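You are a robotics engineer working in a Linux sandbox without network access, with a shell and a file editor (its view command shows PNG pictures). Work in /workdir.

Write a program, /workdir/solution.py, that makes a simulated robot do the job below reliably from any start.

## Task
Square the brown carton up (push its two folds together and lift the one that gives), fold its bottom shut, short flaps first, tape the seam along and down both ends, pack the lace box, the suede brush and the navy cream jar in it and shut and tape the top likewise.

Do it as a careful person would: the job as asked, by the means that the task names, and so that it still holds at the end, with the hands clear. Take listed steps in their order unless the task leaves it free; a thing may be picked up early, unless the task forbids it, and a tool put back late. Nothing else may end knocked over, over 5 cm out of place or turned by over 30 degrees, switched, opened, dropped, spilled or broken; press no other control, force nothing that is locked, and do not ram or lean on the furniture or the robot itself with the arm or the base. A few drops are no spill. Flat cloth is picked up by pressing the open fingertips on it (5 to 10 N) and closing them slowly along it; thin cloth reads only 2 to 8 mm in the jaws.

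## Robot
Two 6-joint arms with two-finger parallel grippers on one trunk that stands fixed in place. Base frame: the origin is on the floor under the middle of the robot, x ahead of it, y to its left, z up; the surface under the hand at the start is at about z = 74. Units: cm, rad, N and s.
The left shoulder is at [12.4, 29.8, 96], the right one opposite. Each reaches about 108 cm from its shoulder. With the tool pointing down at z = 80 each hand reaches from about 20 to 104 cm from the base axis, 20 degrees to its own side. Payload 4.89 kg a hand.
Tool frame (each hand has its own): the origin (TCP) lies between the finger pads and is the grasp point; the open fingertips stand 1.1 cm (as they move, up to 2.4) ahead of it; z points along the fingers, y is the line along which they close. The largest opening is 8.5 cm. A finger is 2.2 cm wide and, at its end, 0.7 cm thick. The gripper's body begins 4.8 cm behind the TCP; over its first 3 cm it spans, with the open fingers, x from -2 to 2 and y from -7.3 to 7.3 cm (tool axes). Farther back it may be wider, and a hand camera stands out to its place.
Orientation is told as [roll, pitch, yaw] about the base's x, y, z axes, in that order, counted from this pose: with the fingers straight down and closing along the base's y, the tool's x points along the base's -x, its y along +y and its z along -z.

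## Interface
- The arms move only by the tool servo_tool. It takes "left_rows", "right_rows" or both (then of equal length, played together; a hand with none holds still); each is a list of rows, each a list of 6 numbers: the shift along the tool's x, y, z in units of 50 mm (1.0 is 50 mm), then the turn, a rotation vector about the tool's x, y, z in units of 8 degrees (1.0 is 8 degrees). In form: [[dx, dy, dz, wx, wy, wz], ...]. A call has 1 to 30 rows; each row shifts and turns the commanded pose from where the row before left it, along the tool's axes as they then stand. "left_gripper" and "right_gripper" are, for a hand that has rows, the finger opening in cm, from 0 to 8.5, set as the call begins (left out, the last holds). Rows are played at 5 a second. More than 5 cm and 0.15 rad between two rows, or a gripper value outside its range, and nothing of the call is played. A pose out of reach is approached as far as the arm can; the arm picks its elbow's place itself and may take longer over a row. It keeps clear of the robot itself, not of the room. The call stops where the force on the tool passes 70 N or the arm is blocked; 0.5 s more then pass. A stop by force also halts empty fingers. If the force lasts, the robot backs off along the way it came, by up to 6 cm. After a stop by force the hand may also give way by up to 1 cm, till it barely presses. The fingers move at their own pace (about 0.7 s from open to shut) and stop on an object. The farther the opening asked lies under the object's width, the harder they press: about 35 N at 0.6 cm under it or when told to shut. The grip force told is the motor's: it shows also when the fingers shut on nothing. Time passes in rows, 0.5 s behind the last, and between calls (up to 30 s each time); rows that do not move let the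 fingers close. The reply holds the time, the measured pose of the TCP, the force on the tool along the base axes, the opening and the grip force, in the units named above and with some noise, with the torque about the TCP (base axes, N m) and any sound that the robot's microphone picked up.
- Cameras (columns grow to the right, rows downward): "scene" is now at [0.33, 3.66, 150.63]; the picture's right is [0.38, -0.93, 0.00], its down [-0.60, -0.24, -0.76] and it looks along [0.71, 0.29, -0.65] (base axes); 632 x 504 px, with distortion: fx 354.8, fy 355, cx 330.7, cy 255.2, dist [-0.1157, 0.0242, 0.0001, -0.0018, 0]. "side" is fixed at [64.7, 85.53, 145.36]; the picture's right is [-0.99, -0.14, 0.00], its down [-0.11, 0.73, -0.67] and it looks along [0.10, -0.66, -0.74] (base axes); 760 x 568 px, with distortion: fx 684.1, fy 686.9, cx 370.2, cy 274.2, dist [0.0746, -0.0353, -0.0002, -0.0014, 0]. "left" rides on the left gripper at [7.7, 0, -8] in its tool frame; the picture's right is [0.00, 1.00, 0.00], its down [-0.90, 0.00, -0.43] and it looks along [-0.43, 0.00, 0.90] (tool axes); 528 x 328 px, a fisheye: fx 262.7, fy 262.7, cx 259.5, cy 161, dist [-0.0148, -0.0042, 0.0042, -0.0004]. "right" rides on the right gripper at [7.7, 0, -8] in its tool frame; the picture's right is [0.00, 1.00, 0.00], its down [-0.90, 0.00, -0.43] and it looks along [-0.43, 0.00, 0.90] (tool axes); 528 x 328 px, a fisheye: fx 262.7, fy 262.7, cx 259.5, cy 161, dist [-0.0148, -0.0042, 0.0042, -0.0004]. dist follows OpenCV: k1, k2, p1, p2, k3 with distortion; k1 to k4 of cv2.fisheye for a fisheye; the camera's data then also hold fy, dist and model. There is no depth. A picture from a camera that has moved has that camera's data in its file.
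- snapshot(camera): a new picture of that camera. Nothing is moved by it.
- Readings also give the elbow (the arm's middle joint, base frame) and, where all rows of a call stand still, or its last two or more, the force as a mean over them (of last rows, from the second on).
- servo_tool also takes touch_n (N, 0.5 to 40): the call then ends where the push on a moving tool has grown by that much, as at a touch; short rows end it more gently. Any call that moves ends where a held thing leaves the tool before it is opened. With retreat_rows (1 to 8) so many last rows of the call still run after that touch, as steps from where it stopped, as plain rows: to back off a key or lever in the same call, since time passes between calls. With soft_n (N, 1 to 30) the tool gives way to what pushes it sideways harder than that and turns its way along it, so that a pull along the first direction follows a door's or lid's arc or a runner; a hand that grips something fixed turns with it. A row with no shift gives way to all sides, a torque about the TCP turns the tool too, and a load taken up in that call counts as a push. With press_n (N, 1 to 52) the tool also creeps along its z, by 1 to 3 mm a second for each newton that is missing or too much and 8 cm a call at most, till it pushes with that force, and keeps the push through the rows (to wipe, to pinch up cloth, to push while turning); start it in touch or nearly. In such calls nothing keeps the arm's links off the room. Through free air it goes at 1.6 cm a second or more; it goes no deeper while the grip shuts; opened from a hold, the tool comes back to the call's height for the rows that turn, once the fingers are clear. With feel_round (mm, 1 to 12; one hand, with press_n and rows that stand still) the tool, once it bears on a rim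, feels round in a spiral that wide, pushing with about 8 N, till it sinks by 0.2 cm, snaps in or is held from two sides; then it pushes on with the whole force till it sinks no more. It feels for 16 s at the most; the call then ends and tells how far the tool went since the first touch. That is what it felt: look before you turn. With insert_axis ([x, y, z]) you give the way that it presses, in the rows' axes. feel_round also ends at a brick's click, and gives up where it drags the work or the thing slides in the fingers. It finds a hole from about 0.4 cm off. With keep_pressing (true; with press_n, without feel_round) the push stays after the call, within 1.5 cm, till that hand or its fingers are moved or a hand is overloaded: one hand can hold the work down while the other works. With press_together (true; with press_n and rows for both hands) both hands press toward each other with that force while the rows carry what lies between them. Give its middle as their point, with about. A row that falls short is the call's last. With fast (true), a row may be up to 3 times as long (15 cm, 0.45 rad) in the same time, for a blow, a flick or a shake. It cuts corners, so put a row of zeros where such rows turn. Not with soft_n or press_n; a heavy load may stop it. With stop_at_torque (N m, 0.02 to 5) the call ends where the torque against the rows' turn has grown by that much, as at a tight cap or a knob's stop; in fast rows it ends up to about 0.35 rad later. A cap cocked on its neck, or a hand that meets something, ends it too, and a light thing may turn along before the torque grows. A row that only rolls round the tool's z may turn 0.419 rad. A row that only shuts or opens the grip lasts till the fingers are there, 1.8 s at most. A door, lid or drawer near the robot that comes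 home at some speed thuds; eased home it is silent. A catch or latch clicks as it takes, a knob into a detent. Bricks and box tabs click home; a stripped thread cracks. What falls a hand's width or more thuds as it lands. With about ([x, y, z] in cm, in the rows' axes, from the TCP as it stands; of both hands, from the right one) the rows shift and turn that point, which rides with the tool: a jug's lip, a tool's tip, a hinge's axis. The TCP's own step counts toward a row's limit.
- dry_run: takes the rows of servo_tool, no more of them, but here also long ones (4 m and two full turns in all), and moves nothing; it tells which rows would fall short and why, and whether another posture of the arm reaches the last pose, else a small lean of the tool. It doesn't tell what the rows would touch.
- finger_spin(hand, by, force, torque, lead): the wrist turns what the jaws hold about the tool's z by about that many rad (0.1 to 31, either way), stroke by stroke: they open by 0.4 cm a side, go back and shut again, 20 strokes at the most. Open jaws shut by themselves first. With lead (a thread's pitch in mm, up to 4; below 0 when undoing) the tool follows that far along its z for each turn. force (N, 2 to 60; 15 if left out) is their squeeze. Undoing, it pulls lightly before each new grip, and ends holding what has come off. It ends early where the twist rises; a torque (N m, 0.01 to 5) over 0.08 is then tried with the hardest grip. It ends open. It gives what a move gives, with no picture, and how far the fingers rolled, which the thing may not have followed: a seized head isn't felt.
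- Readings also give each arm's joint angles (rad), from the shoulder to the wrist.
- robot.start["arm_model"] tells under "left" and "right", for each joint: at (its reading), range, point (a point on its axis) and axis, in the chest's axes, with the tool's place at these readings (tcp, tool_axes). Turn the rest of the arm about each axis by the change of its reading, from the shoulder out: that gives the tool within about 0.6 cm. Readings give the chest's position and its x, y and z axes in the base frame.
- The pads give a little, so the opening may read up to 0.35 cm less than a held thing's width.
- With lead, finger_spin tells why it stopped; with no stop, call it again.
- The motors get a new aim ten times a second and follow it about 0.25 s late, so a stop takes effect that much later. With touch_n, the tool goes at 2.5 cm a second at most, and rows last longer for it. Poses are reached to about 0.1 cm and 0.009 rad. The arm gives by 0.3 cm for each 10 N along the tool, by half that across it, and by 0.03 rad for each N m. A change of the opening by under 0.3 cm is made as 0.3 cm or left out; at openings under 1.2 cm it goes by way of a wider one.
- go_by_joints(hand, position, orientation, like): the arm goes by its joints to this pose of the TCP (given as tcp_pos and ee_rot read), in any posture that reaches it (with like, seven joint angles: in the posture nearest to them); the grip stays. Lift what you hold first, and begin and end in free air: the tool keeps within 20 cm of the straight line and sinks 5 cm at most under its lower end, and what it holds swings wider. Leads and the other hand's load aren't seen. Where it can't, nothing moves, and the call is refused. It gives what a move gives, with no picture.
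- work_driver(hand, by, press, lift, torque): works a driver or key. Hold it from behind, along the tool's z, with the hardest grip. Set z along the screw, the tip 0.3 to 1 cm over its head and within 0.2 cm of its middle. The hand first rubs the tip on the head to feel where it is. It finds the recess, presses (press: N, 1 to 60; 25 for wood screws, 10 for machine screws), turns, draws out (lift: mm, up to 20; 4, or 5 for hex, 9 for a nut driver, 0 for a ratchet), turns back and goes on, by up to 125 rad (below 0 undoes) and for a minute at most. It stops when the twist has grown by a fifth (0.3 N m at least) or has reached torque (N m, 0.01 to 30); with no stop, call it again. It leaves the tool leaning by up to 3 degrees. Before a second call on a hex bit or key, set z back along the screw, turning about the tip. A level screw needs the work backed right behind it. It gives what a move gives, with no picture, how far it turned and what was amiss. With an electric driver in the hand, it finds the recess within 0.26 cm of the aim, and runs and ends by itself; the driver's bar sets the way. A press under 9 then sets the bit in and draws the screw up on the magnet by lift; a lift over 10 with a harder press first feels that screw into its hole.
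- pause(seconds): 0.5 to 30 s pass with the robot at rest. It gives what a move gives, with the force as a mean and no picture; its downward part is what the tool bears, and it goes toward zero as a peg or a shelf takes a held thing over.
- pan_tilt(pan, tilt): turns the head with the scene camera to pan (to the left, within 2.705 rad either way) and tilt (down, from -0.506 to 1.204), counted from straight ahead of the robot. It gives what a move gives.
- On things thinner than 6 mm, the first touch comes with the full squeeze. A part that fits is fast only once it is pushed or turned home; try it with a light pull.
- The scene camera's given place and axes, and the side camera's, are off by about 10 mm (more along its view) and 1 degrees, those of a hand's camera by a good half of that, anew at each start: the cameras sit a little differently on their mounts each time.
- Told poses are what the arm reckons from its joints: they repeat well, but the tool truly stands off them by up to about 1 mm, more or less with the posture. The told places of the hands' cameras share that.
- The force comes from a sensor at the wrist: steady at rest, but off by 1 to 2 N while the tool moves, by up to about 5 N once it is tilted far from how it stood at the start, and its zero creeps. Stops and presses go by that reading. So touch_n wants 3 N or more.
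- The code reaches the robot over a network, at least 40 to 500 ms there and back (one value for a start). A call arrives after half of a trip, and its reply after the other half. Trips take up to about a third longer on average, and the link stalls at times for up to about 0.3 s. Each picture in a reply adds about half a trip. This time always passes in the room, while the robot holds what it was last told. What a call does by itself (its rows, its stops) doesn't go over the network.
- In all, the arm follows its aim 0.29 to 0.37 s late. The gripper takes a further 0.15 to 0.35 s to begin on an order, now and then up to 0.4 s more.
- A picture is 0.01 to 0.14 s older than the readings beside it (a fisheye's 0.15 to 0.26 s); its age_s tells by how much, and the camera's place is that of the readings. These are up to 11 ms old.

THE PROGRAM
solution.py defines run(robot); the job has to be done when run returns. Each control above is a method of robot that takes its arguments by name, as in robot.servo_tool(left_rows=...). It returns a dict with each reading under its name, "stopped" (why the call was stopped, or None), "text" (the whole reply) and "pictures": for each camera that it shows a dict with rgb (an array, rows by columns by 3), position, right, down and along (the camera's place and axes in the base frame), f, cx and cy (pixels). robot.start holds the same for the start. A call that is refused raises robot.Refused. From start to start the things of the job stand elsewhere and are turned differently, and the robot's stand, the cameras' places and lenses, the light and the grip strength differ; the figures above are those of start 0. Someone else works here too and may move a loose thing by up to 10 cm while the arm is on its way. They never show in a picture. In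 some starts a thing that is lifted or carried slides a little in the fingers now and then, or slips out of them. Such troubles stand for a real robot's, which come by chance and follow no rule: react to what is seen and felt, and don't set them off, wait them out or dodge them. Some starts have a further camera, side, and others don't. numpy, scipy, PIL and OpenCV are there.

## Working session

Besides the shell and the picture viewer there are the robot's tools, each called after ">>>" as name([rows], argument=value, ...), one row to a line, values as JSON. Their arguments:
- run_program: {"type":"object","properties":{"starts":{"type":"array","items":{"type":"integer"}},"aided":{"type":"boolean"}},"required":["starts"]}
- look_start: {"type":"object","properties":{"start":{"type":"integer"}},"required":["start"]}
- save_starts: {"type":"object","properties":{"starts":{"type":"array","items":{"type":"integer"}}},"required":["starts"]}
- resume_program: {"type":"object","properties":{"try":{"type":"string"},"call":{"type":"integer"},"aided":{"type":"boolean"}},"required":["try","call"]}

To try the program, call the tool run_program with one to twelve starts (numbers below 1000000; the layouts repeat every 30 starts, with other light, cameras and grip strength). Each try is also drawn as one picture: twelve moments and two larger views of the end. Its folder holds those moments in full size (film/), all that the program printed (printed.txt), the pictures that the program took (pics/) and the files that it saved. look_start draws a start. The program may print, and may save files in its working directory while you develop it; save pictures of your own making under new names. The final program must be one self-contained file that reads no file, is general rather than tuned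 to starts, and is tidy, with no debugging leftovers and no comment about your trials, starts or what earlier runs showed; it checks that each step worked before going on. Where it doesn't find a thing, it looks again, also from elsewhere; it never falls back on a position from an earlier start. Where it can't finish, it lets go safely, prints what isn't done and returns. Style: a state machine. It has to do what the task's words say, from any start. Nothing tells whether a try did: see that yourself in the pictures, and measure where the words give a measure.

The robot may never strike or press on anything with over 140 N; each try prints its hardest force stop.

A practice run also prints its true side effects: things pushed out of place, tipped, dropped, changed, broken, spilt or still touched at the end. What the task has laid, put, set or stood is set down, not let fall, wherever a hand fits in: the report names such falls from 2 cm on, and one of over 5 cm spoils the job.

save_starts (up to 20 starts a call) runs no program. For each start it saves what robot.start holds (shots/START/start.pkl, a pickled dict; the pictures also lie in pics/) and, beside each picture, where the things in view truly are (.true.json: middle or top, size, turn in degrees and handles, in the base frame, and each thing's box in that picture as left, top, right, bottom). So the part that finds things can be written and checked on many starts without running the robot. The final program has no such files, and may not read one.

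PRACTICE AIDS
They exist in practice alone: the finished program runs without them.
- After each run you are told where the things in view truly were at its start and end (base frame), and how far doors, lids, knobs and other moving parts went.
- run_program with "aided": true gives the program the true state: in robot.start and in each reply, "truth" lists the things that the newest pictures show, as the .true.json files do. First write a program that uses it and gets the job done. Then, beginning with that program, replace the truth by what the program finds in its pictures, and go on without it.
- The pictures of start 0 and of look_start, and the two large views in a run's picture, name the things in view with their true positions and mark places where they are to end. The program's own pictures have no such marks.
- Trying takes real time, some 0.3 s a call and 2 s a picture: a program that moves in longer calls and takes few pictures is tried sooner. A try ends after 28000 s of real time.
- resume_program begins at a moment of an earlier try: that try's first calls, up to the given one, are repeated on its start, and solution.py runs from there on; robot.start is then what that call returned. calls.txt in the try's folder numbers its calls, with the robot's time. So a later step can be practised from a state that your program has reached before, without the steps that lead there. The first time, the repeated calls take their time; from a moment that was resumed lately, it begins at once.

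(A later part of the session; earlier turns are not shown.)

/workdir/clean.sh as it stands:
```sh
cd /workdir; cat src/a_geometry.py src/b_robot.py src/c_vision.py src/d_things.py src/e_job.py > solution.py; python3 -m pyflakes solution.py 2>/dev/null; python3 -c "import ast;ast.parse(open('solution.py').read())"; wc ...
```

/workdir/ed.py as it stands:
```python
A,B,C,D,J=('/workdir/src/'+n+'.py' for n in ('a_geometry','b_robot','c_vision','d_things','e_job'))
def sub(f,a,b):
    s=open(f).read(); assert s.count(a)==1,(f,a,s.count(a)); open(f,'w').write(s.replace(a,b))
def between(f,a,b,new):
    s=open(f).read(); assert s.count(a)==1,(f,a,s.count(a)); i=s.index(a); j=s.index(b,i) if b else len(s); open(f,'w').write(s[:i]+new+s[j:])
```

```bash
cd /workdir && sed -n 420,700p src/e_job.py
```

```text
        flat = self.sight_carton('flat')
        if abs(flat.x - self.edge - 4.5) > 2 or abs(flat.yaw) > 4:
            return 'align'
        stop, fold = flat.at(0, 20.45, 0.15), flat.at(0, -20.45, 0.9)
        rig.travel('left', two_fingers('left', stop + (0, 0.7, 7), 0), 6)
        rig.travel('right', one_jaw(fold + (0, -0.9, 7), 25), 8.5)
        if rig.move(left=two_fingers('left', stop + (0, 0.7, 1.5), 0), right=one_jaw(fold + (0, -0.9, 1.5), 25), touch_n=12):
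            raise Trouble('a hand meets something beside the folds', 'gather')
        rig.move(left=two_fingers('left', stop + (0, 0.7, 0), 0), right=one_jaw(fold + (0, -0.9, 0), 25), step=0.5, rest=3)
        zero = rig.force('right')
        rig.move(left=two_fingers('left', stop - (0, 0.3, 0), 0), right=one_jaw(fold + (0, 0.7, 0), 25), step=0.5, rest=3)
        if (zero - rig.force('right'))[1] < 3:
            raise Trouble('the folds are not between the fingers')
        slide = stop[1] - 12 - self.station[1]

        def raised(angle):
            part = float(np.clip((angle - 30) / 50, 0, 1))
            shift = vec(0, -slide * part, 0)
            return (two_fingers('left', stop + shift + (0, -0.3, 1.1 * part), 34 * part),
                    one_jaw(fold + shift + (0, 16.9 - 16.2 * cos(angle), 15.3 * sin(angle)), 25 + angle / 4.5))

        def bent(angle, deeper=0.0):
            hinge = vec(flat.x, self.station[1] - 12, TABLE + 0.3)
            return shifted(on_corner(hinge, angle, 90 - angle / 2, min(30, angle / 2 - 32)), 0, 0, -deeper)

        left, right = map(list, zip(*map(raised, range(5, 101, 5))))
        self.set_carton('squared', flat.x, self.station[1])
        rig.move(left=left, right=right + [bent(102)], step=1, turn=4, rest=3)
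        rig.press('right', -EZ, 16, 2.5, zero)
        deeper = (bent(102)[0] - rig.aim['right'][0])[2]
        rig.move(left=[shifted(rig.aim['left'], 0, 3, 1.5), shifted(rig.aim['left'], -6, 16, 20)])
        rig.move(right=[bent(angle, deeper * (127 - angle) / 25) for angle in (108, 114, 119, 124)], step=1.5)
        stopped = rig.move(right=[bent(angle) for angle in range(127, 151, 4)], step=0.4, touch_n=15)
        rig.move(right=[bent(angle) for angle in range(132, 91, -5)], step=1.5)
        rig.move(right=[shifted(rig.aim['right'], 0, -2, 1.5), shifted(rig.aim['right'], -3, -10, 6)], step=1.5)
        self.sight_carton('squared', 'flat')
        if not stopped or self.stance != 'squared':
            raise Trouble('the carton has not opened', 'square' if self.stance == 'flat' else 'stand')
        self.done.add('square the carton up')
        return 'stand'

    def tip(self, after, x):
        """Takes the carton by its ends between both hands and turns its near side up."""
        rig, carton = self.rig, self.carton
        start, end = carton.at(STANCES[self.stance][3], 0, STANCES[self.stance][4]), vec(x, self.station[1], TABLE + STANCES[after][4])
        offset = vec(0, 0, 0) if self.stance == 'bottom shut' else vec(-0.5, 0, 1.0)

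        def hands(angle, gap, lift):
            part = angle / 90
            middle = start + (end - start) * part
            middle[2] = TABLE + lift + (start[2] - TABLE) * cos(angle) + (end[2] - TABLE) * sin(angle)
            turn = rot(EZ, carton.yaw * (1 - part)) @ rot(EY, angle)
            return {hand: two_fingers(hand, middle + turn @ (offset + (0, side * (12.3 + gap), 0)), 32, turn @ rot(EY, -70))
                    for hand, side in SIDE.items()}

        for hand, pose in hands(0, 5, 3).items():
            rig.travel(hand, pose, 6)
        rig.move(**hands(0, 3.5, 0), rest=3)
        zero = {hand: rig.force(hand) for hand in SIDE}

        def squeeze():
            return sum((rig.force(hand) - zero[hand])[1] * side for hand, side in SIDE.items()) / 2

        gap = -0.2
        rig.move(**hands(0, gap, 0), step=0.6, rest=3)
        while squeeze() < 8 and gap > -1.2:
            gap -= max(0.1, (10 - squeeze()) * 0.035)
            rig.move(**hands(0, gap, 0), rest=3)
        if squeeze() < 8:
            rig.move(**hands(0, 4, 0))
            raise Trouble('the carton is not between the hands')
        way = [hands(angle, gap, 1.5) for angle in range(0, 91, 6)]
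        rig.move(**{hand: [poses[hand] for poses in way] for hand in SIDE}, step=2.2, rest=3)
        rig.move(**hands(90, gap, -1.2), step=0.3, touch_n=4)
        rig.move(**{hand: [shifted(rig.aim[hand], 0, side * out, up) for out, up in ((1.5, 0), (5, 2))]
                    for hand, side in SIDE.items()}, step=1)
        self.set_carton(after, x - STANCES[after][3], self.station[1])

    def stand(self):
        """Stands the squared carton on its top flaps."""
        self.sight_carton('squared', 'bottom open')
        if self.stance == 'squared':
            self.tip('bottom open', self.station[0])
        return 'short_flaps'

    def lay_over(self):
        """First half of turning the carton upright."""
        self.sight_carton('bottom shut')
        self.tip('on its side', self.edge + 7)
        return 'set_upright'

    def set_upright(self):
        self.sight_carton('on its side')
        self.tip('top open', self.station[0])
        self.end = 'top'
        return 'pack'

    # ------------------------------------------------------------ flaps

    def rim(self):
        return STANCES[self.end + ' open'][4] + HALF_WALL

    def short_flaps(self):
        """Bends both short flaps far in, so that they spring back to lie flat."""
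        rig = self.rig
        carton = self.sight_carton(self.end + ' open', self.end + ' half shut')
        turn = rot(EZ, carton.yaw)

        def pose(hand, angle):
            side = SIDE[hand]
            axes = (turn @ rot(EY, -18 * (hand == 'right')) @ rot(EX, -side * np.interp(angle, [100, 150, 175], [25, 14, 4]))
                    @ rot(EZ, -side * 90) @ DOWN)
            return on_flap(carton.at(2, side * 12.1, self.rim() - 0.4), -side * turn @ EY, angle,
                           np.interp(angle, [90, 150], [5.5, 4.5]), axes)

        for hand in SIDE:
            rig.travel(hand, shifted(pose(hand, -30), 0, SIDE[hand], 2), 0)
        rig.move(**{hand: [pose(hand, angle) for angle in np.linspace(-15, 165, 20)] for hand in SIDE}, step=1.5, rest=3)
        behind = max(np.linalg.norm(rig.pose(hand)[0] - rig.aim[hand][0]) for hand in SIDE)
        rig.move(**{hand: [pose(hand, 145), pose(hand, 125), pose(hand, 100), shifted(pose(hand, 80), 0, 0, 3),
                           shifted(pose(hand, 80), -3, 9 * side, 6)] for hand, side in SIDE.items()}, step=2)
        if behind > 1.2:
            raise Trouble('a short flap does not fold in')
        return 'long_flaps'

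    def long_flaps(self):
        """Folds both long flaps down and leaves the right hand holding them."""
        rig = self.rig
        self.taped = False
        self.release_flaps()
        self.park('right')
        carton = self.sight_carton(self.end + ' half shut', self.end + ' shut')
        turn, rim = rot(EZ, carton.yaw), self.rim()
        self.set_carton(self.end + ' half shut', *carton[:3])

        def hands(angle):
            radius = np.interp(angle, [-15, 15], [7.1, 6.5])
            return {'left': on_flap(carton.at(8.7, 1, rim), -turn @ EX, angle, radius, turn @ FOLDING),
                    'right': on_flap(carton.at(-8.7, 1, rim), turn @ EX, angle, 6.5, turn @ HOLDING)}

        def sweep(*angles):
            return {hand: [hands(angle)[hand] for angle in np.linspace(*angles)] for hand in SIDE}

        rig.travel('right', shifted(hands(-20)['right'], -2, -2, 2), 0)
        rig.travel('left', shifted(hands(-20)['left'], 1, 8, 4), 0)
        rig.move(**hands(-20), step=2, rest=3)
        self.unloaded = rig.force('right')
        if rig.move(**sweep(-15, 65, 11), step=0.5, touch_n=17):
            rig.move(**{hand: shifted(rig.aim[hand], 2.5 * side, 0, 0) for hand, side in SIDE.items()}, step=1)
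            raise Trouble('the long flaps jam', 'short_flaps')
        rig.move(**sweep(72, 88, 3), step=1, rest=2)
        rig.move(right=[fingertip(carton.at(x, y, rim + 0.8), turn @ HOLDING) for x, y in ((-1, 1), (1.8, 1.5))],
                 left=shifted(hands(90)['left'], *(4 * turn @ EY)), step=1.2, rest=3)
        self.hold_flaps()
        self.set_carton(self.end + ' shut', *carton[:3])
        rig.move(left=[shifted(rig.aim['left'], 0, 3, 4), shifted(rig.aim['left'], -2, 12, 8)])
        rig.grip('left', 8.5)
        return 'take_gun'

    def hold_flaps(self):
        self.holding_flaps = True
        self.rig.press('right', -EZ, 12, 3, self.unloaded)

    def release_flaps(self):
        rig = self.rig
        if self.holding_flaps:
            self.holding_flaps = False
            if not self.taped:  # the flaps spring up
                self.carton = self.carton._replace(height=self.rim() + 6)
            rig.move(right=[shifted(rig.aim['right'], 0, 0, 3), shifted(rig.aim['right'], -8, -8, 8)], step=2)

    # ------------------------------------------------------------ tape

    def on_gun(self, gun, pivot):
        """The pose that holds the lying gun, turned about a point of it if the wrist's range asks for that."""
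        for turn in range(25):
            axes = rot(EZ, gun.yaw - turn)
            pose = self.despite_slide((gun.at(*pivot) + axes @ (GUN_GRIP - pivot), axes @ GUN_TOOL))
            if reachable('left', [pose, shifted(pose, -2, 0, 8)]):
                return pose
        raise Trouble('the handle of the tape gun is out of reach')

    def grasp_gun(self, gun):
        rig = self.rig
        self.gun_slide = np.zeros(3), np.eye(3)
        pose = self.on_gun(gun, GUN_GRIP)
        rig.travel('left', shifted(pose, -2, 0, 8), 6)
        fit = refine([self.picture('left')], GUN_SHAPE, np.array(gun[:3]), (0.8, 0.5))
        if fit.support < 0.4 or math.dist(fit[:2], gun[:2]) > 1:
            raise Trouble('the tape gun is no longer where it was')
        if rig.move(left=[shifted(pose, 0, 0, 4), pose], step=0.5, touch_n=10):
            raise Trouble('the fingers meet something beside the handle of the tape gun')
        rig.grip('left', 0)
        if abs(rig.opening('left') - 2.2) > 0.5:
            rig.grip('left', 6)
            raise Trouble('the tape gun is not in the fingers')
        self.gun_home = gun
        rig.held['left'] = Hold(GUN, rig.opening('left'), np.c_[in_hand(GUN_BALLS), GUN_BALLS[:, 3]], None, 6, 5.5)
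        rig.move(left=shifted(pose, 0, 0, 0.6), rest=2)
        self.gun_view = self.picture('left')
        rig.move(left=shifted(pose, 0, 0, 7), step=1.5)

    def watch_gun(self, most=180):
        """Looks how far the gun has slid in the jaws since it was grasped."""
        self.gun_slide = shift, turn = slide(self.gun_view, self.picture('left'), 'red', in_hand(GUN_MARKS))
        balls = np.c_[in_hand(GUN_BALLS) @ turn.T + shift, GUN_BALLS[:, 3]]
        self.rig.held['left'] = self.rig.held['left']._replace(balls=balls)
        if turn[0, 0] < cos(most):
            raise Trouble('the tape gun has turned in the fingers')

    def despite_slide(self, pose):
        shift, turn = self.gun_slide
        return pose[0] - pose[1] @ turn.T @ shift, pose[1] @ turn.T

    def take_gun(self):
        if self.gun_home:
            return 'return_gun'
        self.hold_flaps()
        self.sight_carton(self.end + ' shut')
        self.grasp_gun(self.find(GUN))
        return 'tape'

    def with_gun(self, along, height, lean, aside=0.0):
        """The pose that has the roller's axis at a place over the seam; the gun leans toward the far end."""
        carton = self.carton
        turn = rot(EZ, carton.yaw)
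        nose, flank = turn @ vec(0, -sin(lean), -cos(lean)), -turn @ EX
        axes = np.column_stack([nose, np.cross(flank, nose), flank])
        roller = carton.at(aside, along, carton.height + height)
        return self.despite_slide((roller - axes @ (GUN_ROLLER - GUN_GRIP), axes @ GUN_TOOL))

    def tape(self):
        """Rolls one strip up the right end, along the seam and down the left end, and cuts it."""
        rig, carton = self.rig, self.carton
        seam = rot(EZ, carton.yaw) @ EY
        zeros = {}
        rig.travel('left', self.with_gun(12, 8, 55, 7))
        self.watch_gun(8)
        for along, lean in ((12, 55), (0, 25), (-12, 5)):
            rig.move(left=self.with_gun(along, 7, lean, 7), step=3, rest=4)
            zeros[lean] = rig.force('left')
        rig.move(left=[self.with_gun(-16, 5, -8, 5), self.with_gun(-17.5, 2, -18), self.with_gun(-15.5, -5.5, -20)], step=2.5, rest=4)
        zeros[-20] = rig.force('left')
        rig.sync('left')
        self.watch_gun()

        def roll(direction, stops, reach):
            """Presses the roller on and rolls it through the stops."""
            depth = 0.0
            for along, height, lean in stops:
                pose = self.with_gun(along, height, lean)
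                rig.move(left=shifted(pose, *(depth * direction)), step=1.2, turn=3, rest=3)
                zero = [np.interp(lean, sorted(zeros), [zeros[key][axis] for key in sorted(zeros)]) for axis in range(3)]
                rig.press('left', direction, 7, reach, np.array(zero))
                depth = (rig.aim['left'][0] - pose[0]) @ direction

        rig.heard.clear()
        roll(seam, [(-14.2, height, -20) for height in (-5.5, -3, -0.2)], 3.5)
        rig.move(left=[self.with_gun(*stop) for stop in ((-12.9, 1.2, -18), (-12.3, 2.1, -12), (-11.3, 2.1, 0))], step=1, turn=3)
        roll(-EZ, [(-11, 1.5, 5), (-9, 1.5, 12)], 3)
        if not any('rip' in sound for sound in rig.heard):
            raise Trouble('no tape comes off the roll')
        axes = rig.aim['right'][1]
        rig.move(right=[shifted(rig.aim['right'], -1, -0.5, 1.8), fingertip(carton.at(-5.5, 0, carton.height + 1), axes),
                        fingertip(carton.at(-5.5, 0, carton.height), axes)], step=2, rest=3)
        self.hold_flaps()
        roll(-EZ, [(along, 1.0, np.interp(along, [-11, -4, 11.3], [5, 25, 55])) for along in (-9, -4, 1, 6, 11.3)], 3)
        rig.move(left=[self.with_gun(*stop, 55) for stop in ((12.2, 1.1), (13.3, 0.9), (14, 0.1))], step=1)
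        roll(-seam, [(14, -0.8, 55), (14, -3, 55), (14, -5.5, 55)], 3.5)
        depth = rig.aim['left'][0] - self.with_gun(14, -5.5, 55)[0]
        for lean in (47, 43, 40, 37):
            if not any('snap' in sound for sound in rig.heard):
                rig.move(left=shifted(self.with_gun(14, -5.5, lean), *depth), turn=2, rest=3)
        self.taped = True
        rig.move(left=[self.with_gun(16, -5.5, 42), self.with_gun(19, -2, 38)], step=1.5)
        return 'return_gun'

    def return_gun(self):
        """Lays the gun back and sees that it lies as it did; one that has fallen is brought back step by step."""
        if self.rig.held['left']:
            self.put_back('left')
```

```bash
cd /workdir && sed -n 700,945p src/e_job.py
```

```text
            self.put_back('left')
        if GUN in self.fallen:
            self.park('left')
            self.release_flaps()
        gun, home = self.find(GUN), self.gun_home
        lie, near = self.lies[GUN], math.dist(gun[:2], home[:2]) < 2.5 and abs(wrap(gun.yaw - home.yaw)) < 12
        if lie is not OVERTURNED and lie is not ON_EDGE and near:
            self.gun_home = None
            self.fallen.discard(GUN)
            return 'inspect' if self.taped else 'take_gun' if self.holding_flaps else 'long_flaps'
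        if GUN not in self.fallen:
            self.fallen.add(GUN)
            return 'return_gun'
        for name in ITEMS if self.end == 'bottom' else ():  # the gun may have struck them
            self.recognise(name, [self.latest], self.things[name]._replace(length=24, width=24))
        moved = self.topple_gun() if lie is ON_EDGE else (not near and self.carry_gun()) or self.swing_gun()
        if not (moved or self.pull(GUN)):
            raise Trouble('there is no way to bring the tape gun back')
        return 'return_gun'

    def gun_side(self):
        return -1 if self.lies[GUN] is OVERTURNED else 1

    def room_for_gun(self, gun):
        free = all(part.gap(other) > 0.5 for part in gun_blocks(gun) for other in self.around(GUN))
        return free and gun.at(3)[0] > self.edge + 4

    def clear_way(self, hand, way):
        return self.rig.clearances(hand, [way], 4.2, self.around(GUN) + [TABLETOP], 0.5)[0] > 0.2

    def take_handle(self, hand, pose):
        """Grips the handle of the fallen gun, which may rest on something."""
        rig = self.rig
        self.park(OTHER[hand])
        rig.travel(hand, shifted(pose, 0, 0, 8), 4.2)
        if rig.move(**{hand: pose}, step=0.5, touch_n=10):
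            rig.move(**{hand: shifted(rig.aim[hand], 0, 0, 0.5)})
        rig.grip(hand, 0)
        if abs(rig.opening(hand) - 2.2) > 0.5:
            rig.grip(hand, 4.2)
            raise Trouble('the tape gun is not in the fingers')
        self.note_hold(GUN, hand, pose, 5, 10)

    def can_carry(self, gun, side, spin):
        return self.clear_way('left', [shifted(on_handle(gun, side, spin), 0, 0, up) for up in (0, 5, 10)])

    def carry_gun(self):
        """Carries the gun to its place as it lies. Tells whether there is a way."""
        gun, home, side = self.things[GUN], self.gun_home, self.gun_side()
        for spin in (0, 180):
            if self.can_carry(gun, side, spin) and self.can_carry(home, side, spin):
                self.take_handle('left', on_handle(gun, side, spin))
                self.rig.move(left=shifted(self.rig.aim['left'], 0, 0, 10), step=1.5)
                self.put('left', on_handle(home, side, spin), 5, 10, math.inf)
                self.things[GUN] = home
                return True
        return False

    def swing_gun(self):
        """Lifts the gun till it hangs by the end of its handle, and lays it down where it can be carried from."""
        rig, gun, side = self.rig, self.things[GUN], self.gun_side()
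        spots = [gun._replace(x=self.edge + x, y=y, yaw=yaw) for yaw in (0, 25, -25) for x in (4, 10, 16) for y in range(-24, 64, 3)]
        spots = [spot for spot in spots if self.room_for_gun(spot) and self.can_carry(spot, 1, 0)]
        spots.sort(key=lambda spot: math.dist(spot[:2], gun[:2]) + abs(spot.yaw) / 5)
        for tilt, hand, spin, back in itertools.product((15, 0, 30, -15, -30), SIDE, (0, 180), (0, 8, 16)):
            grip, turn_over = on_handle(gun, side, spin, tilt, -12.5), side < 0 <= tilt
            inward = unit((SHOULDER * (1, SIDE[hand], 1) - grip[0]) * (1, 1, 0))
            up = [grip, shifted(grip, 0, 0, 8), shifted(grip, *(back * inward + 30 * EZ))]
            for spot in spots[:12] if self.clear_way(hand, up) else ():
                down = [on_handle(spot, 1 if turn_over else side, spin + 180 * turn_over, 45, -12.5, angle)
                        for angle in range(80, -1, -10)]
                places, axes, _ = links(hand, np.linspace(*joints(hand, [up[-1], shifted(down[0], 0, 0, 3)], None), 30))
                across, hanging = list(zip(places, axes)), places - 20 * EZ
                if self.clear_way(hand, across + down) and min(block.distance(hanging).min() for block in self.around(GUN)) > 4:
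                    self.take_handle(hand, grip)
                    rig.move(**{hand: up[1:] + across + down[:-1]}, step=2)
                    rig.move(**{hand: shifted(down[-1], 0, 0, -0.3)}, step=0.5, touch_n=8)
                    rig.held[hand], self.things[GUN] = None, spot
                    rig.grip(hand, 5)
                    rig.move(**{hand: shifted(down[-1], 0, 0, 8)}, step=2)
                    return True
        return False

    def topple_gun(self):
        """Pushes the gun over where it stands on its edge. Tells whether there is a way."""
        gun = self.things[GUN]
        for hand, side, dip, spin in itertools.product(SIDE, (1, -1), (80, 60, 40), (180, 90, -90)):
            axes = pointing(-20 * SIDE[hand], dip) @ rot(EZ, spin)
            way = [fingertip(gun.at(3.5, y * side, z), axes) for y, z in ((-6, 14), (-6, 8.5), (4, 8.5), (4, 14))]
            landing = Block(*gun.at(0, 8 * side)[:2], gun.yaw, *GUN_LIE.size)
            if landing.x > self.edge + 4 and landing.gap(self.carton) > 0 and self.clear_way(hand, way):
                self.park(OTHER[hand])
                self.rig.travel(hand, way[0], 0)
                self.rig.move(**{hand: way[1:]}, step=1)
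                self.things[GUN] = landing
                return True
        return False

    def inspect(self):
        """Checks that the flaps stay shut and that the strip lies along the seam and down both ends."""
        self.release_flaps()
        carton = self.sight_carton(self.end + ' shut')
        views = [self.view]
        for hand, side in SIDE.items():
            views.append(self.look(hand, carton.at(0, 9 * side, carton.height), 27, 90 * side + carton.yaw, 42))
            self.park(hand)
        parts = [('seam', views, [carton.at(x, y, carton.height) for x in (-0.9, 0.9) for y in np.arange(-11.5, 11.6, 0.5)])]
        parts += [(hand + ' end', [view], [carton.at(0, 12.3 * side, carton.height - down) for down in np.arange(0.5, 3.6, 0.25)])
                  for (hand, side), view in zip(SIDE.items(), views[1:])]
        for part, sights, points in parts:
            taped = np.max([np.prod(view.sample(view.likeness('orange'), np.array(points)), axis=0) for view in sights], axis=0)
            if np.mean(taped > 0.35) < 0.85:
                raise Trouble(f'there is no tape on the {part}', 'long_flaps')
        self.done |= {f'fold the {self.end} shut', f'tape the {self.end}'}
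        return 'lay_over' if self.end == 'bottom' else 'finish'

    # ------------------------------------------------------------ packing

    def slot(self, name):
        x, y, _ = self.carton.at(*ITEMS[name].slot)
        return self.things[name]._replace(x=x, y=y, yaw=self.carton.yaw)

    def crowds(self, name, other):
        """Whether an item takes up the slot of another or the room that the fingers need there."""
        block, slot = self.things[name], self.slot(other)
        return name != other and (block.gap(slot) < -1.5 or not self.grasps(slot, ['left'], [ITEMS[other].tilt], [block], -0.3))

    def in_the_way(self, name):
        """Whether an item in the carton hinders a short flap or an item that is still to be packed."""
        block, carton = self.things[name], self.carton
        if block.length < 5:
            block = block._replace(yaw=carton.yaw)
        across = np.abs((block.corners() - carton[:2]) @ rot(EZ, carton.yaw)[:2, 1]).max()
        swing = math.sqrt(FLAP ** 2 - (self.rim() - 1.2 - block.height) ** 2)
        return across + swing > 11.8 or any(self.crowds(name, other) for other in ITEMS if other not in self.packed)

    def set_in(self, name, grasp):
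        self.packed.discard(name)
        self.pick(name, grasp)
        slot, item = self.slot(name), ITEMS[name]
        pose = on_item(slot, item.spin, item.tilt, self.base(slot))
        self.put('left', pose, self.rig.held['left'].width + 1.1, self.headroom(slot))
        self.things[name] = slot
        self.packed.add(name)
        self.rig.grip('left', 8.5)

    def pack(self):
        """Sees how the things in the carton lie, and sets the next item down in its slot."""
        self.park('right')
        carton = self.sight_carton('top open')
        for name in [name for name in ITEMS if self.inside(self.things[name])]:
            if not (self.recognise(name, [self.view], carton) or name in self.packed):
                self.find(name)
        waiting = [name for name in ITEMS
                   if name not in self.settled and (name not in self.packed or self.in_the_way(name))]
        if not waiting:
            self.done |= {'pack the ' + name for name in ITEMS}
            return 'short_flaps'
        name = min(waiting, key=lambda name: any(self.crowds(other, name) for other in ITEMS))
        block = self.find(name)
        inside, grasps = self.inside(block), self.packing_grasps(name, block)
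        self.visits[name] += inside
        hopeful = not inside or self.visits[name] <= MOST_REPACKS
        if hopeful and grasps:
            self.set_in(name, grasps[0])
        elif not (hopeful and (not inside or self.in_the_way(name)) and (self.relocate(name) or self.pull(name))):
            if not inside:
                raise Trouble(f'there is no way to take the {name}')
            print(f'pack: the {name} stays as it lies in the carton')
            self.packed.add(name)
            self.settled.add(name)
        return 'pack'

    def finish(self):
        """Lets go of everything and takes both hands away."""
        self.release_flaps()
        for hand in SIDE:
            if self.rig.held[hand]:
                self.put_back(hand)
            self.park(hand)

    # ------------------------------------------------------------ when something goes wrong

    def draw_back(self, hand):
        """Lifts a hand off the things on the table."""
        rig = self.rig
        rig.sync(hand)
        things = self.obstacles()[len(self.furniture):]
        for _ in range(8 if things else 0):
            steps = [shifted(rig.aim[hand], -back, 0, up) for back, up in ((0, 3), (2, 2), (3, 0))]
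            steps = [step for step in steps if reachable(hand, [step], 0)]
            if not steps or rig.clearance(hand, joints(hand, [rig.aim[hand]], None), rig.balls(hand), things)[0] > 1.5:
                break
            rig.move(**{hand: steps[0]}, step=1.5)

    def recover(self):
        """Takes the hands clear, but for one that holds the flaps, and puts back what they still hold."""
        rig = self.rig
        for hand in filter(rig.lost, SIDE):
            name, rig.held[hand] = rig.held[hand].name, None
            x, y, _ = rig.pose(hand)[0] + (12 * (name == GUN), 0, 0)
            self.things[name] = self.things[name]._replace(x=x, y=y)
            self.fallen |= {GUN, *ITEMS} if name == GUN else {name}
        for hand in ['left'] if self.holding_flaps else SIDE:
            self.draw_back(hand)
        for hand in SIDE:
            if rig.held[hand]:
                self.put_back(hand)
        if not self.holding_flaps:
            try:
                self.park('right')
            except Trouble:
                self.park('left')
                self.park('right')


Grasp = namedtuple('Grasp', 'hand spin tilt opening')
STEPS = ['square the carton up', 'fold the bottom shut', 'tape the bottom', *('pack the ' + name for name in ITEMS),
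         'fold the top shut', 'tape the top']
AFTER_TROUBLE = {'tape': 'take_gun'}
MOST_TROUBLES, MOST_VISITS, MOST_REPACKS = 8, 24, 5


def work(job, state):
    """Runs the states, with a recovery after each trouble, till the job is done or has to be given up."""
    troubles, troubled = Counter(), False
    while state:
        job.visits[state] += 1
        try:
            if troubled:
                job.recover()
            troubled, state = False, getattr(job, state)()
        except Trouble as trouble:
            print(f'{state}: {trouble}')
            troubles[state] += 1
            troubled, state = True, trouble.then or AFTER_TROUBLE.get(state, state)
        if state and (troubles[state] >= MOST_TROUBLES or job.visits[state] >= MOST_VISITS):
            state = None if state == 'finish' else 'finish'
    missing = [step for step in STEPS if step not in job.done]
    print('Not done: ' + ', '.join(missing) if missing else 'All done.')


def run(robot):
    work(Job(robot), 'survey')
```

```bash
cd /workdir && cat src/b_robot.py src/d_things.py
```

```text
# ---------------------------------------------------------------- robot

# A thing in the fingers: the opening on it, balls that fill it (in the tool's axes) and where it belongs.
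Hold = namedtuple('Hold', 'name width balls pose opening headroom')


class Rig:
    """The robot's controls in terms of poses, and travel that keeps clear of known things."""

    def __init__(self, robot, obstacles):
        self.robot = robot
        self.obstacles = obstacles
        self.reply = robot.start
        self.aim = {hand: self.pose(hand) for hand in SIDE}
        self.held = dict.fromkeys(SIDE)
        self.heard = set()

    def pose(self, hand):
        turn = Rotation.from_euler('xyz', self.reply[hand + '_ee_rot']).as_matrix()
        return np.array(self.reply[hand + '_tcp_pos'], float), turn @ DOWN

    def force(self, hand):
        return np.array(self.reply[hand + '_contact_force'], float)

    def opening(self, hand):
        return self.reply[hand + '_opening']

    def lost(self, hand):
        hold, stop = self.held[hand], self.reply['stopped'] or ''
        return bool(hold) and (self.opening(hand) < hold.width - 0.5 or f'({hand} hand): the held thing left' in stop)

    def sync(self, *hands):
        """Counts further moves from where the hands are."""
        for hand in hands:
            self.aim[hand] = self.pose(hand)

    def play(self, paths, grip=None, **options):
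        """Runs the hands through lists of poses. Tells whether a touch that was asked for ended it."""
        count = max(map(len, paths.values()))
        for first in range(0, count, 30):
            call = {hand + '_gripper': float(opening) for hand, opening in (grip or {}).items()}
            for hand, path in paths.items():
                rows = call[hand + '_rows'] = []
                for index in range(first, min(count, first + 30)):
                    (p, axes), goal = self.aim[hand], path[min(index, len(path) - 1)]
                    turn = Rotation.from_matrix(axes.T @ goal[1]).as_rotvec(degrees=True)
                    rows.append(np.r_[axes.T @ (goal[0] - p) / 5, turn / 8].tolist())
                    self.aim[hand] = goal
            try:
                self.reply = self.robot.servo_tool(**call, **options)
            except self.robot.Refused as refusal:
                self.sync(*paths)
                raise Trouble(f'a move was refused: {refusal}')
            text, stop = self.reply['text'], self.reply['stopped']
            self.heard.update(line for line in text.split('\n') if 'heard' in line)
            for hand in filter(self.lost, paths):
                raise Trouble(f'the {self.held[hand].name} has slipped out of the fingers')
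            if stop or 'as far as the arm can' in text:
                self.sync(*paths)
                if stop and 'held thing left' in stop:  # only card that the open fingers were pressing on
                    row = first + int(re.search(r'\d+', stop)[0])
                    return self.move(**{hand: path[row:] or path[-1:] for hand, path in paths.items()}, grip=grip, **options)
                if stop and 'touch_n' in options:
                    return True
                raise Trouble(f'a move ended early: {stop or "out of reach"}')
        return False

    def move(self, left=None, right=None, step=4.0, turn=7.5, rest=0, grip=None, **options):
        """Takes each hand along straight lines through one pose or a list of them, both in step."""
        goals = {hand: [self.aim[hand]] + (goal if isinstance(goal, list) else [goal])
                 for hand, goal in (('left', left), ('right', right)) if goal is not None}
        paths = {hand: [] for hand in goals}
        for leg in range(1, max(map(len, goals.values()))):
            legs = {}
            for hand, way in goals.items():
                (p0, r0), (p1, r1) = (way[min(index, len(way) - 1)] for index in (leg - 1, leg))
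                legs[hand] = p0, r0, p1 - p0, Rotation.from_matrix(r1 @ r0.T).as_rotvec()
            rows = max(1, *(math.ceil(max(np.linalg.norm(shift) / step, np.linalg.norm(np.degrees(spin)) / turn))
                            for _, _, shift, spin in legs.values()))
            for hand, (p0, r0, shift, spin) in legs.items():
                paths[hand] += [(p0 + shift * part, cv2.Rodrigues(spin * part)[0] @ r0)
                                for part in np.arange(1, rows + 1) / rows]
        return self.play({hand: path + path[-1:] * rest for hand, path in paths.items()}, grip, **options)

    def grip(self, hand, opening):
        self.play({hand: [self.aim[hand]]}, {hand: opening})

    def feel(self, hand):
        """The force on a hand at rest."""
        self.play({hand: [self.aim[hand]] * 3})
        return self.force(hand)

    def press(self, hand, direction, force, reach, zero):
        """Moves a hand along a direction till it pushes with about that force, or with all that its grip bears."""
        hold, gone, step = self.held[hand], 0.0, 0.0
        give = 0.04 + 0.1 * bool(hold) * (1 - (direction @ self.aim[hand][1][:, 2]) ** 2)
        while gone < reach:
            missing = force - (zero - self.force(hand)) @ direction
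            prised = hold and self.opening(hand) > hold.width + 0.15
            if abs(missing) < 0.2 * force or (prised and 0 < missing < 0.55 * force):
                return
            if missing * step < 0:
                give *= 0.6
            step = float(np.clip(missing * give, -0.8, 0.8))
            self.move(**{hand: shifted(self.aim[hand], *(step * direction))}, rest=3)
            gone += abs(step)
        raise Trouble(f'the {hand} hand does not find the surface that it should press on')

    def balls(self, hand, opening=None):
        balls = hand_balls(self.opening(hand) if opening is None else opening)
        return np.vstack([balls, self.held[hand].balls]) if self.held[hand] else balls

    def clearance(self, hand, q, balls, blocks=None):
        """For each row of joint angles, how far the arm stays off the blocks (or else off everything known)."""
        centres, radii = arm_balls(hand, q, balls)
        gaps = [block.distance(centres) for block in (self.obstacles() if blocks is None else blocks)]
        if blocks is None:
            other = OTHER[hand]
            theirs, sizes = arm_balls(other, joints(other, [self.aim[other]], None), self.balls(other))
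            apart = np.linalg.norm(centres[:, :, None] - theirs[0], axis=-1) - sizes
            gaps += [centres[..., 2] - TABLE, apart.min(-1) - 1]
        return (np.min(gaps, axis=0) - radii).min(-1)

    def clearances(self, hand, ways, opening, blocks, spare):
        """For equally long lists of poses, how far the empty arm stays off the blocks; -inf out of reach."""
        q = joints(hand, [pose for way in ways for pose in way], spare).reshape(len(ways), -1, 6)
        gaps, reached = np.full(len(ways), -np.inf), ~np.isnan(q).any((1, 2))
        if reached.any():
            along = self.clearance(hand, q[reached].reshape(-1, 6), hand_balls(opening), blocks)
            gaps[reached] = along.reshape(reached.sum(), -1).min(1)
        return gaps

    def route(self, hand, goal, balls):
        """Rows of joint angles along a short, clear way to the goal."""
        start, end = joints(hand, [self.aim[hand]], None)[0], joints(hand, [goal], 0)[0]
        if np.isnan(end).any():
            raise Trouble(f'the {hand} hand cannot reach {goal[0].round()}')
        ends = self.clearance(hand, np.array([start, end]), balls)
        weight = vec(70, 70, 50, 25, 25, 25)

        def lengths(way):
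            return np.r_[0, np.cumsum(np.linalg.norm(np.diff(way, axis=0) * weight, axis=1) + 1e-6)]

        def above(pose, q):
            lifted = joints(hand, [shifted(pose, -back, 0, up) for back, up in ((0, 9), (0, 14), (0, 18), (3, 18), (3, 24))])
            raised = [q + (0, -lift, fold, 0, 0, 0) for lift, fold in ((0.08, 0), (0.18, 0), (0.3, 0.1), (0.45, 0.45))]
            return raised + list(lifted[~np.isnan(lifted).any(1)])

        firsts, lasts = above(self.aim[hand], start), above(goal, end)
        detours = np.random.default_rng(0).normal((0, -0.3, 0.3, 0, 0, 0), (0.35, 0.2, 0.3, 0.2, 0.2, 0.5), (60, 6))
        ways = [[start, end]] + [[start, first, last, end] for first in firsts for last in lasts]
        ways += [[start, firsts[0], start + (end - start) * part + detour, lasts[0], end]
                 for detour in detours for part in (0.1, 0.5)]
        if self.held[hand]:  # a load may have to rise far, out from behind something
            ways += [[start, first, firsts[-1], last, end] for first in firsts for last in lasts]
        best, best_margin = None, -1.0
        for way in sorted(map(np.array, ways), key=lambda way: lengths(way)[-1]):
            if way[:, 2].min() < min(0.3, start[2], end[2]) or way[:, 2].max() > 2.7 or np.abs(way[:, 5]).max() > 3.06:
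                continue
            marks = lengths(way)
            gone = np.linspace(0, marks[-1], int(marks[-1] / 1.5) + 2)
            q = np.column_stack([np.interp(gone, marks, column) for column in way.T])
            wanted = np.minimum(3.0, np.minimum(ends[0] + 0.15 * gone, ends[1] + 0.15 * gone[::-1]) - 0.3)
            margin = (self.clearance(hand, q, balls) - wanted).min()
            if self.held[hand]:  # a load is not swung back over the table's edge
                x = links(hand, q)[0][:, 0]
                margin = min(margin, (x.min() - min(x[0], x[-1]) + 2) / 20)
            if margin > best_margin:
                best, best_margin = q, margin
            if margin >= 0:
                break
        if best is None:
            raise Trouble(f'the {hand} hand finds no clear way to {goal[0].round()}')
        return best

    def travel(self, hand, goal, opening=None):
        """Takes a hand through free air to the goal."""
        self.sync(hand)
        widest = max(self.opening(hand), opening or 0)
        tcp, axes, _ = links(hand, self.route(hand, goal, self.balls(hand, widest)))
        step = 3.0 if self.held[hand] else 4.5
        turns = Rotation.from_matrix(axes[1:] @ axes[:-1].transpose(0, 2, 1)).magnitude()
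        effort = np.r_[0, np.cumsum(np.maximum(np.linalg.norm(np.diff(tcp, axis=0), axis=1) / step, turns / 0.14))]
        keep = [0]
        for index in range(1, len(effort) - 1):
            if effort[index + 1] - effort[keep[-1]] > 1:
                keep.append(index)
        path = [(tcp[index], axes[index]) for index in keep[1:]] + [goal]
        self.move(**{hand: path}, step=4.8, turn=8.3, rest=1, grip=None if opening is None else {hand: opening})
        self.sync(hand)

    def picture(self, hand):
        return View(self.robot.snapshot(camera=hand)['pictures'][hand], hand, self.pose(hand), self.opening(hand))


CAMERA_AT = vec(7.7, 0, -8)
CAMERA_AXES = rot(EY, -25.5) @ rot(EZ, 90)


def viewpoint(target, distance, slant, bearing, spin):
    """The pose from which the hand's camera sees the target clear of the fingers.

    The camera stands off by `slant` from the vertical toward `bearing`; at spin 0 it is on the robot's side.
    """
    lean = rot(rot(EZ, bearing) @ EY, slant)
    axes = lean @ rot(EZ, spin) @ DOWN @ rot(EY, 17)
    return target + distance * lean @ EZ - axes @ CAMERA_AT, axes


# ---------------------------------------------------------------- the things of the job

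# The carton's extent in x, y and z in each stance, and the x and z of the middle of its walls.
STANCES = {'flat': (27.2, 40.9, 1.4, 0.0, 0.7),
           'squared': (27.2, 24.6, 17.6, 0.0, 8.8),
           'bottom open': (17.6, 24.6, 27.2, 0.0, 13.6),
           'bottom half shut': (17.6, 24.6, 27.2, 0.0, 13.6),
           'bottom shut': (17.6, 24.6, 18.9, 0.0, 13.6),
           'on its side': (18.9, 24.6, 17.6, 4.15, 8.8),
           'top open': (17.6, 24.6, 18.9, 0.0, 5.3),
           'top half shut': (17.6, 24.6, 18.9, 0.0, 5.3),
           'top shut': (17.6, 24.6, 10.6, 0.0, 5.3)}
HALF_WALL, FLAP = 5.1, 8.5


def carton_shape(stance):
    length, width, height = STANCES[stance][:3]
    outline = oblong('brown', length, width, 0.0, height)
    if stance == 'flat':
        y = outline.points[:, 1]
        return [outline._replace(low=np.interp(y, [-20.5, -3.5], [0.6, 0]), high=np.interp(y, [3.5, 20.5], [1.4, 0.8]))]
    if 'half shut' in stance:  # only the long flaps stand up
        return [outline._replace(high=height - FLAP * np.abs(outline.normals[:, 1]), tolerance=0.8)]
    return [outline._replace(tolerance=0.5 if 'shut' in stance else 1.0)]


def walls(carton):
    return [Block(*carton.at(x, y)[:2], carton.yaw, length, width, carton.height) for side in (1, -1)
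            for x, y, length, width in ((8.7 * side, 0, 0.4, 24.6), (0, 12.2 * side, 17.6, 0.4))]


def lying_jar(contrast):
    outline = oblong(contrast, 4.8, 4.2, 0.0, 4.8)
    curved = np.abs(outline.normals[:, 0]) > 0
    return outline._replace(low=np.where(curved, 2.4, 0.5), high=np.where(curved, 2.4, 4.3))


# `lies` are the ways in which an item may lie and be seen; the first is the usual one on the table.
# `slot` is its place in the carton: clear of the short flaps' swing, with room for the hand over it.
# There the hand is turned by `spin` and tilted by `tilt` about the line along which it closes.
Item = namedtuple('Item', 'lies slot spin tilt')
Lie = namedtuple('Lie', 'size shape yaws least_support', defaults=[range(0, 180, 12), 0.55])
BOX = [Lie((8.5, width, height), [oblong('green', 8.5, width, 0.0, height)], least_support=least)
       for width, height, least in ((4.2, 2.6, 0.55), (2.6, 4.2, 0.7))]
BRUSH = [Lie((10.0, 3.6, 4.0), [oblong(tint, 10.1, 3.7, low, 3.8)], least_support=least)
         for tint, low, least in (('brown', 1.5, 0.55), ('browner', 0.5, 0.65), ('lighter', 2.0, 0.52))]
JAR = [Lie((4.8, 4.8, 4.2), [disc('navy', 2.05, 4.2, 4.2)], [0]),
       *(Lie((4.8, 4.5, 4.8), [lying_jar(contrast)], least_support=0.72) for contrast in ('bluer', 'purpler')),
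       *(Lie((4.8, 4.8, 4.2), [disc(contrast, 2.4, 0.3, 4.2)], [0], 0.72) for contrast in ('bluer', 'purpler'))]
ITEMS = {'lace box': Item(BOX, (2.3, 3.65), 0, 0), 'suede brush': Item(BRUSH, (2.3, -2.6), 0, 0),
         'navy cream jar': Item(JAR, (-5.15, 1.6), 162, -22)}


def earlier_items(name):
    return list(ITEMS)[:list(ITEMS).index(name)]


# The tape gun as it lies, in its own axes: x from handle to nose, z up from the table.
GUN = 'tape gun'
GUN_SHAPE = [oblong('red', 12.4, 2.2, 1.3, 4.5, (-9.15, -1.8)), disc('red', 3.6, 5.3, 5.3, (3.8, 1.0))]
GUN_LIE = Lie((30.7, 12.5, 5.8), GUN_SHAPE, range(-60, 61, 6))
# After a fall it may rest on other things, and lie right side up, lie overturned or stand on its edge.
_, OVERTURNED, ON_EDGE = FALLEN_GUN = [
    Lie(size, [part._replace(tolerance=0.6, in_sight=0.9) for part in shape], range(0, 360, 8), 0.64) for size, shape in (
        (GUN_LIE.size, [*GUN_SHAPE, disc('orange', 5.25, 0.5, 5.3, (3.8, 1.0), range(0, 360, 24))]),
        (GUN_LIE.size, [oblong('red', 10.3, 2.2, 1.3, 4.5, (-10.2, 1.8)),
                        disc('orange', 5.25, 0.5, 5.3, (3.8, -1.0), range(-160, -19, 10))]),
        ((30.0, 5.8, 11.0), [oblong('red', 11.5, 3.2, 3.0, 5.0, (-8.7, 0)), oblong('orange', 10.5, 4.8, 4.0, 8.0, (3.5, 0))]))]
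GUN_GRIP, GUN_ROLLER, GUN_NOSE = vec(-8.5, -1.8, 2.9), vec(14.15, -5.05, 2.9), 15.3
GUN_TOOL = rot(EY, -45) @ DOWN @ rot(EZ, 180)
GUN_BALLS = np.array([(x, -1.8, 2.9, 2.0) for x in (-13.5, -10, -6.5, -3)] + [(14, -4.5, 2.9, 2.8), (11, -2.5, 2.9, 2.8)]
                     + [(3.8 + 3 * cos(a), 1 + 3 * sin(a), 2.9, 2.8) for a in range(0, 360, 60)])
GUN_MARKS = np.array([(x, y, 4.4) for x in np.arange(-4.8, -1.8, 0.06) for y in np.arange(-2.2, -1.35, 0.1)]
                     + [(3.8 + r * cos(a), 1 + r * sin(a), 5.3) for r in np.arange(2.4, 4.7, 0.15) for a in range(60, 301, 4)])


def in_hand(points):
    """Points of the gun in the axes of the tool that holds it."""
    return (points[:, :3] - GUN_GRIP) @ GUN_TOOL


def gun_blocks(gun):
    return [Block(*gun.at(-9.35, -1.8)[:2], gun.yaw, 12.0, 2.2, 4.6), Block(*gun.at(6, 0)[:2], gun.yaw, 18.7, 12.5, 5.8)]


CLOTH = 2


def surroundings(edge, mat):
    """Blocks to keep out of, laid out from the table's front edge and the mat's left edge."""
    card, shoe_stand = region(edge + 43, 160, -90, mat + 56, 32), region(edge + 39, 160, -90, mat - 3, 22)
    cloth, kit = region(edge + 12, edge + 35, -90, mat - 4.5, 4.5), region(edge, 160, -90, mat - 36, 14)
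    wall, door_handle = region(-50, 160, mat + 95, 150, 150), region(edge - 12, edge + 3, mat + 89, 150, 33)
    return [card, shoe_stand, cloth, kit, wall, door_handle]


def work_place(edge, mat):
    """Where the carton stands to be worked on: at the table's edge, in reach of both arms and off the wall."""
    x = edge + 10.5
    return vec(x, min(mat + 34, 32, math.sqrt(97.5 ** 2 - (x - SHOULDER[0]) ** 2) - SHOULDER[1]))


# ---------------------------------------------------------------- poses of the hands

def fingertip(point, axes):
    """Shut fingers whose lowest edge is at the point."""
    return point - axes @ vec(-1.1 * np.clip(8 * axes[2, 0], -1, 1), 0, ahead(0)), axes


def two_fingers(hand, point, tilt, turn=np.eye(3)):
    """Open fingers side by side, camera outward, that touch an end of the carton at the point."""
    axes = turn @ rot(EX, -SIDE[hand] * tilt) @ rot(EZ, -SIDE[hand] * 90) @ DOWN
    return point - axes @ vec(-1.1, 0, ahead(6)), axes


def one_jaw(point, roll):
    """The right hand, wide open and rolled, with the tip of its lower finger at the point."""
    axes = rot(EX, roll) @ DOWN
    return point - axes @ vec(0, -4.25, ahead(8.5)), axes


def on_corner(hinge, angle, roll, pitch, squeeze=0.4):
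    """The right hand, wide open, with a finger on each of the two walls that meet at the rising fold."""
    wall, normal = vec(0, -cos(angle), sin(angle)), vec(0, -sin(angle), -cos(angle))
    axes = rot(EX, roll) @ rot(EY, -pitch) @ DOWN
    lower, upper = (axes @ vec(1.1, y, ahead(8.5)) for y in (-4.25, 4.25))
    fold = hinge + 17 * wall
    place = np.linalg.solve([normal, EZ, EX], [normal @ (fold - lower) + 0.35, fold[2] + 0.35 - upper[2], fold[0] - lower[0]])
    return place - squeeze * wall, axes


def on_flap(hinge, inward, angle, radius, axes):
    """Shut fingers on the outer face of a flap that is folded in by the angle."""
    along, normal = EZ * cos(angle) + inward * sin(angle), EZ * sin(angle) - inward * cos(angle)
    off = 0.2 + 1.1 * abs(normal @ axes[:, 0]) + 0.7 * abs(normal @ axes[:, 1])
    return hinge + radius * along + off * normal - ahead(0) * axes[:, 2], axes


def pointing(azimuth, dip):
    """Tool axes that point toward the azimuth and down by the dip, with the camera on top."""
    return rot(EZ, azimuth) @ rot(EY, dip - 90) @ rot(EZ, 180) @ DOWN


def on_item(block, spin, tilt, base):
    """The pose that holds an item which lies on something as thick as the base."""
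    axes = rot(EZ, block.yaw + spin) @ rot(EY, tilt) @ DOWN
    low = ahead(block.width) * cos(tilt) + 1.1 * abs(sin(tilt))
    return block.at(z=base + np.clip(1.3, block.height - 3.5, block.height - 2.1) + low), axes


def on_handle(gun, side, spin, tilt=45, along=-8.5, angle=0):
    """The pose that holds the gun's handle, raised by the angle about the nose; side is -1 if it is overturned.

    The gun pivots between the fingers till its handle bears on the palm: at the usual tilt and place, at once.
    """
    grip = rot(EY, angle) @ vec(along - GUN_NOSE, 0, 2.9) + (GUN_NOSE, -1.8 * side, 0)
    return gun.at(*grip), rot(EZ, gun.yaw) @ rot(EY, -tilt) @ rot(EZ, spin) @ DOWN
```

```bash
cd /workdir && cat > tmp/e1101.py <<'EOF'
from ed import *
sub(J, "spots.sort(key=lambda spot: math.dist(spot[:2], gun[:2]) + abs(spot.yaw) / 5)", "spots.sort(key=lambda spot: math.dist(spot[:2], gun[:2]) + abs(spot.yaw) / 5 + 3 * spot.x)")
EOF
PYTHONPATH=. python3 tmp/e1101.py && sh clean.sh && nproc && (for k in 0 7 8; do K=$k python3 tmp/mg.py > tmp/mg_$k.txt 2>&1 & done; wait; cat tmp/mg_0.txt tmp/mg_7.txt tmp/mg_8.txt)
```

```text
 1725 11105 91221 solution.py
2
0 58.7 (24, -16, 72, 0) r swing (63,-15,0) l TROUBLE the left hand finds no clear way to [75. 56. 87.] 11s 
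0 58.7 (24, -16, 72, 1) r swing (63,-15,0) l TROUBLE the left hand finds no clear way to [75. 56. 87.] 11s 
0 58.7 (24.4, 34.4, 281, 0) pull (81,44,281) l carry (83,60,10) OK 11s {'carton left': 0.1}
0 58.7 (37, 51, 268, 1) pull (88,57,268) l swing (63,57,0) l carry (83,60,10) OK 5s {'carton left': 0.2}
0 58.7 (35, 58, 196, 1) pull (84,58,196) l swing (63,57,0) l carry (83,60,10) OK 5s 
0 58.7 (17, -9, 93, 2) toppl (68,-9,93) r swing (63,-12,0) l TROUBLE the left hand finds no clear way to [75. 56. 87.] 9s 
0 58.7 (27, 30, -90, 2) pull (84,40,-90) pull (82,50,-90) pull (84,60,-90) toppl (92,60,-90) l swing (63,60,0) l carry (83,60,10) OK 11s 
0 58.7 (20, 60, -90, 1) l swing (63,60,0) l carry (83,60,10) OK 3s {'furn5 left': 2.0}
0 58.7 (10, -5, 200, 0) r swing (63,-12,0) l TROUBLE the left hand finds no clear way to [75. 56. 87.] 9s 
0 58.7 (16, -18, 158, 1) r swing (63,-15,0) l TROUBLE the left hand finds no clear way to [75. 56. 87.] 8s 
0 58.7 (24, -7, 105, 0) r swing (63,-12,0) l TROUBLE the left hand finds no clear way to [75. 56. 87.] 9s 
0 58.7 (18, -8, 128, 1) r swing (63,-12,0) l TROUBLE the left hand finds no clear way to [75. 56. 87.] 10s 
0 58.7 (10, 1, 77, 1) l swing (63,9,0) l carry (83,60,10) OK 9s 
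0 58.7 (30, 66, 150, 0) l swing (63,63,0) l carry (83,60,10) OK 5s 
7 68.7 (24, -16, 72, 0) r swing (73,-15,0) l carry (93,58,10) OK 11s 
7 68.7 (24, -16, 72, 1) r swing (73,-15,0) l carry (93,58,10) OK 10s 
7 68.7 (24.4, 34.4, 281, 0) l carry (93,58,10) OK 7s 
7 68.7 (37, 51, 268, 1) pull (96,54,268) pull (92,58,268) l swing (73,57,0) l carry (93,58,10) OK 9s 
7 68.7 (35, 58, 196, 1) pull (94,58,196) l swing (73,57,0) l carry (93,58,10) OK 5s 
7 68.7 (17, -9, 93, 2) toppl (78,-9,93) r swing (73,-12,0) l carry (93,58,10) OK 9s 
7 68.7 (27, 30, -90, 2) pull (94,40,-90) pull (92,50,-90) toppl (100,50,-90) pull (93,56,-90) l swing (73,57,0) l carry (93,58,10) OK 16s 
7 68.7 (20, 60, -90, 1) l swing (73,60,0) l carry (93,58,10) OK 2s {'furn5 left': 1.8}
7 68.7 (10, -5, 200, 0) r swing (73,-12,0) l carry (93,58,10) OK 9s 
7 68.7 (16, -18, 158, 1) r swing (73,-18,0) l TROUBLE the left hand finds no clear way to [85. 55. 87.] 13s 
7 68.7 (24, -7, 105, 0) TROUBLE there is no way to bring the tape gun back 3s 
7 68.7 (18, -8, 128, 1) r swing (73,-12,0) l carry (93,58,10) OK 10s 
7 68.7 (10, 1, 77, 1) l swing (73,-12,0) l carry (93,58,10) OK 8s 
7 68.7 (30, 66, 150, 0) pull (94,57,150) l swing (73,57,0) l carry (93,58,10) OK 4s 
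8 63.7 (24, -16, 72, 0) r swing (68,-15,0) l carry (88,58,10) OK 11s 
8 63.7 (24, -16, 72, 1) r swing (68,-15,0) l carry (88,58,10) OK 11s 
8 63.7 (24.4, 34.4, 281, 0) l swing (68,48,0) l carry (88,58,10) OK 3s 
8 63.7 (37, 51, 268, 1) pull (91,54,268) l swing (68,54,0) l carry (88,58,10) OK 6s 
8 63.7 (35, 58, 196, 1) pull (89,58,196) l swing (68,57,0) l carry (88,58,10) OK 5s 
8 63.7 (17, -9, 93, 2) toppl (73,-9,93) r swing (68,-12,0) l carry (88,58,10) OK 9s 
8 63.7 (27, 30, -90, 2) pull (89,40,-90) pull (87,50,-90) toppl (95,50,-90) l swing (68,51,0) l carry (88,58,10) OK 7s 
8 63.7 (20, 60, -90, 1) l swing (68,60,0) l carry (88,58,10) OK 2s {'furn5 left': 2.0}
8 63.7 (10, -5, 200, 0) r swing (68,-12,0) l carry (88,58,10) OK 10s 
8 63.7 (16, -18, 158, 1) r swing (68,-15,0) l carry (88,58,10) OK 9s 
8 63.7 (24, -7, 105, 0) r swing (68,-12,0) l carry (88,58,10) OK 9s 
8 63.7 (18, -8, 128, 1) r swing (68,-12,0) l carry (88,58,10) OK 9s 
8 63.7 (10, 1, 77, 1) l swing (68,-12,0) l carry (88,58,10) OK 10s 
8 63.7 (30, 66, 150, 0) pull (89,57,150) l swing (68,57,0) l carry (88,58,10) OK 7s 
```

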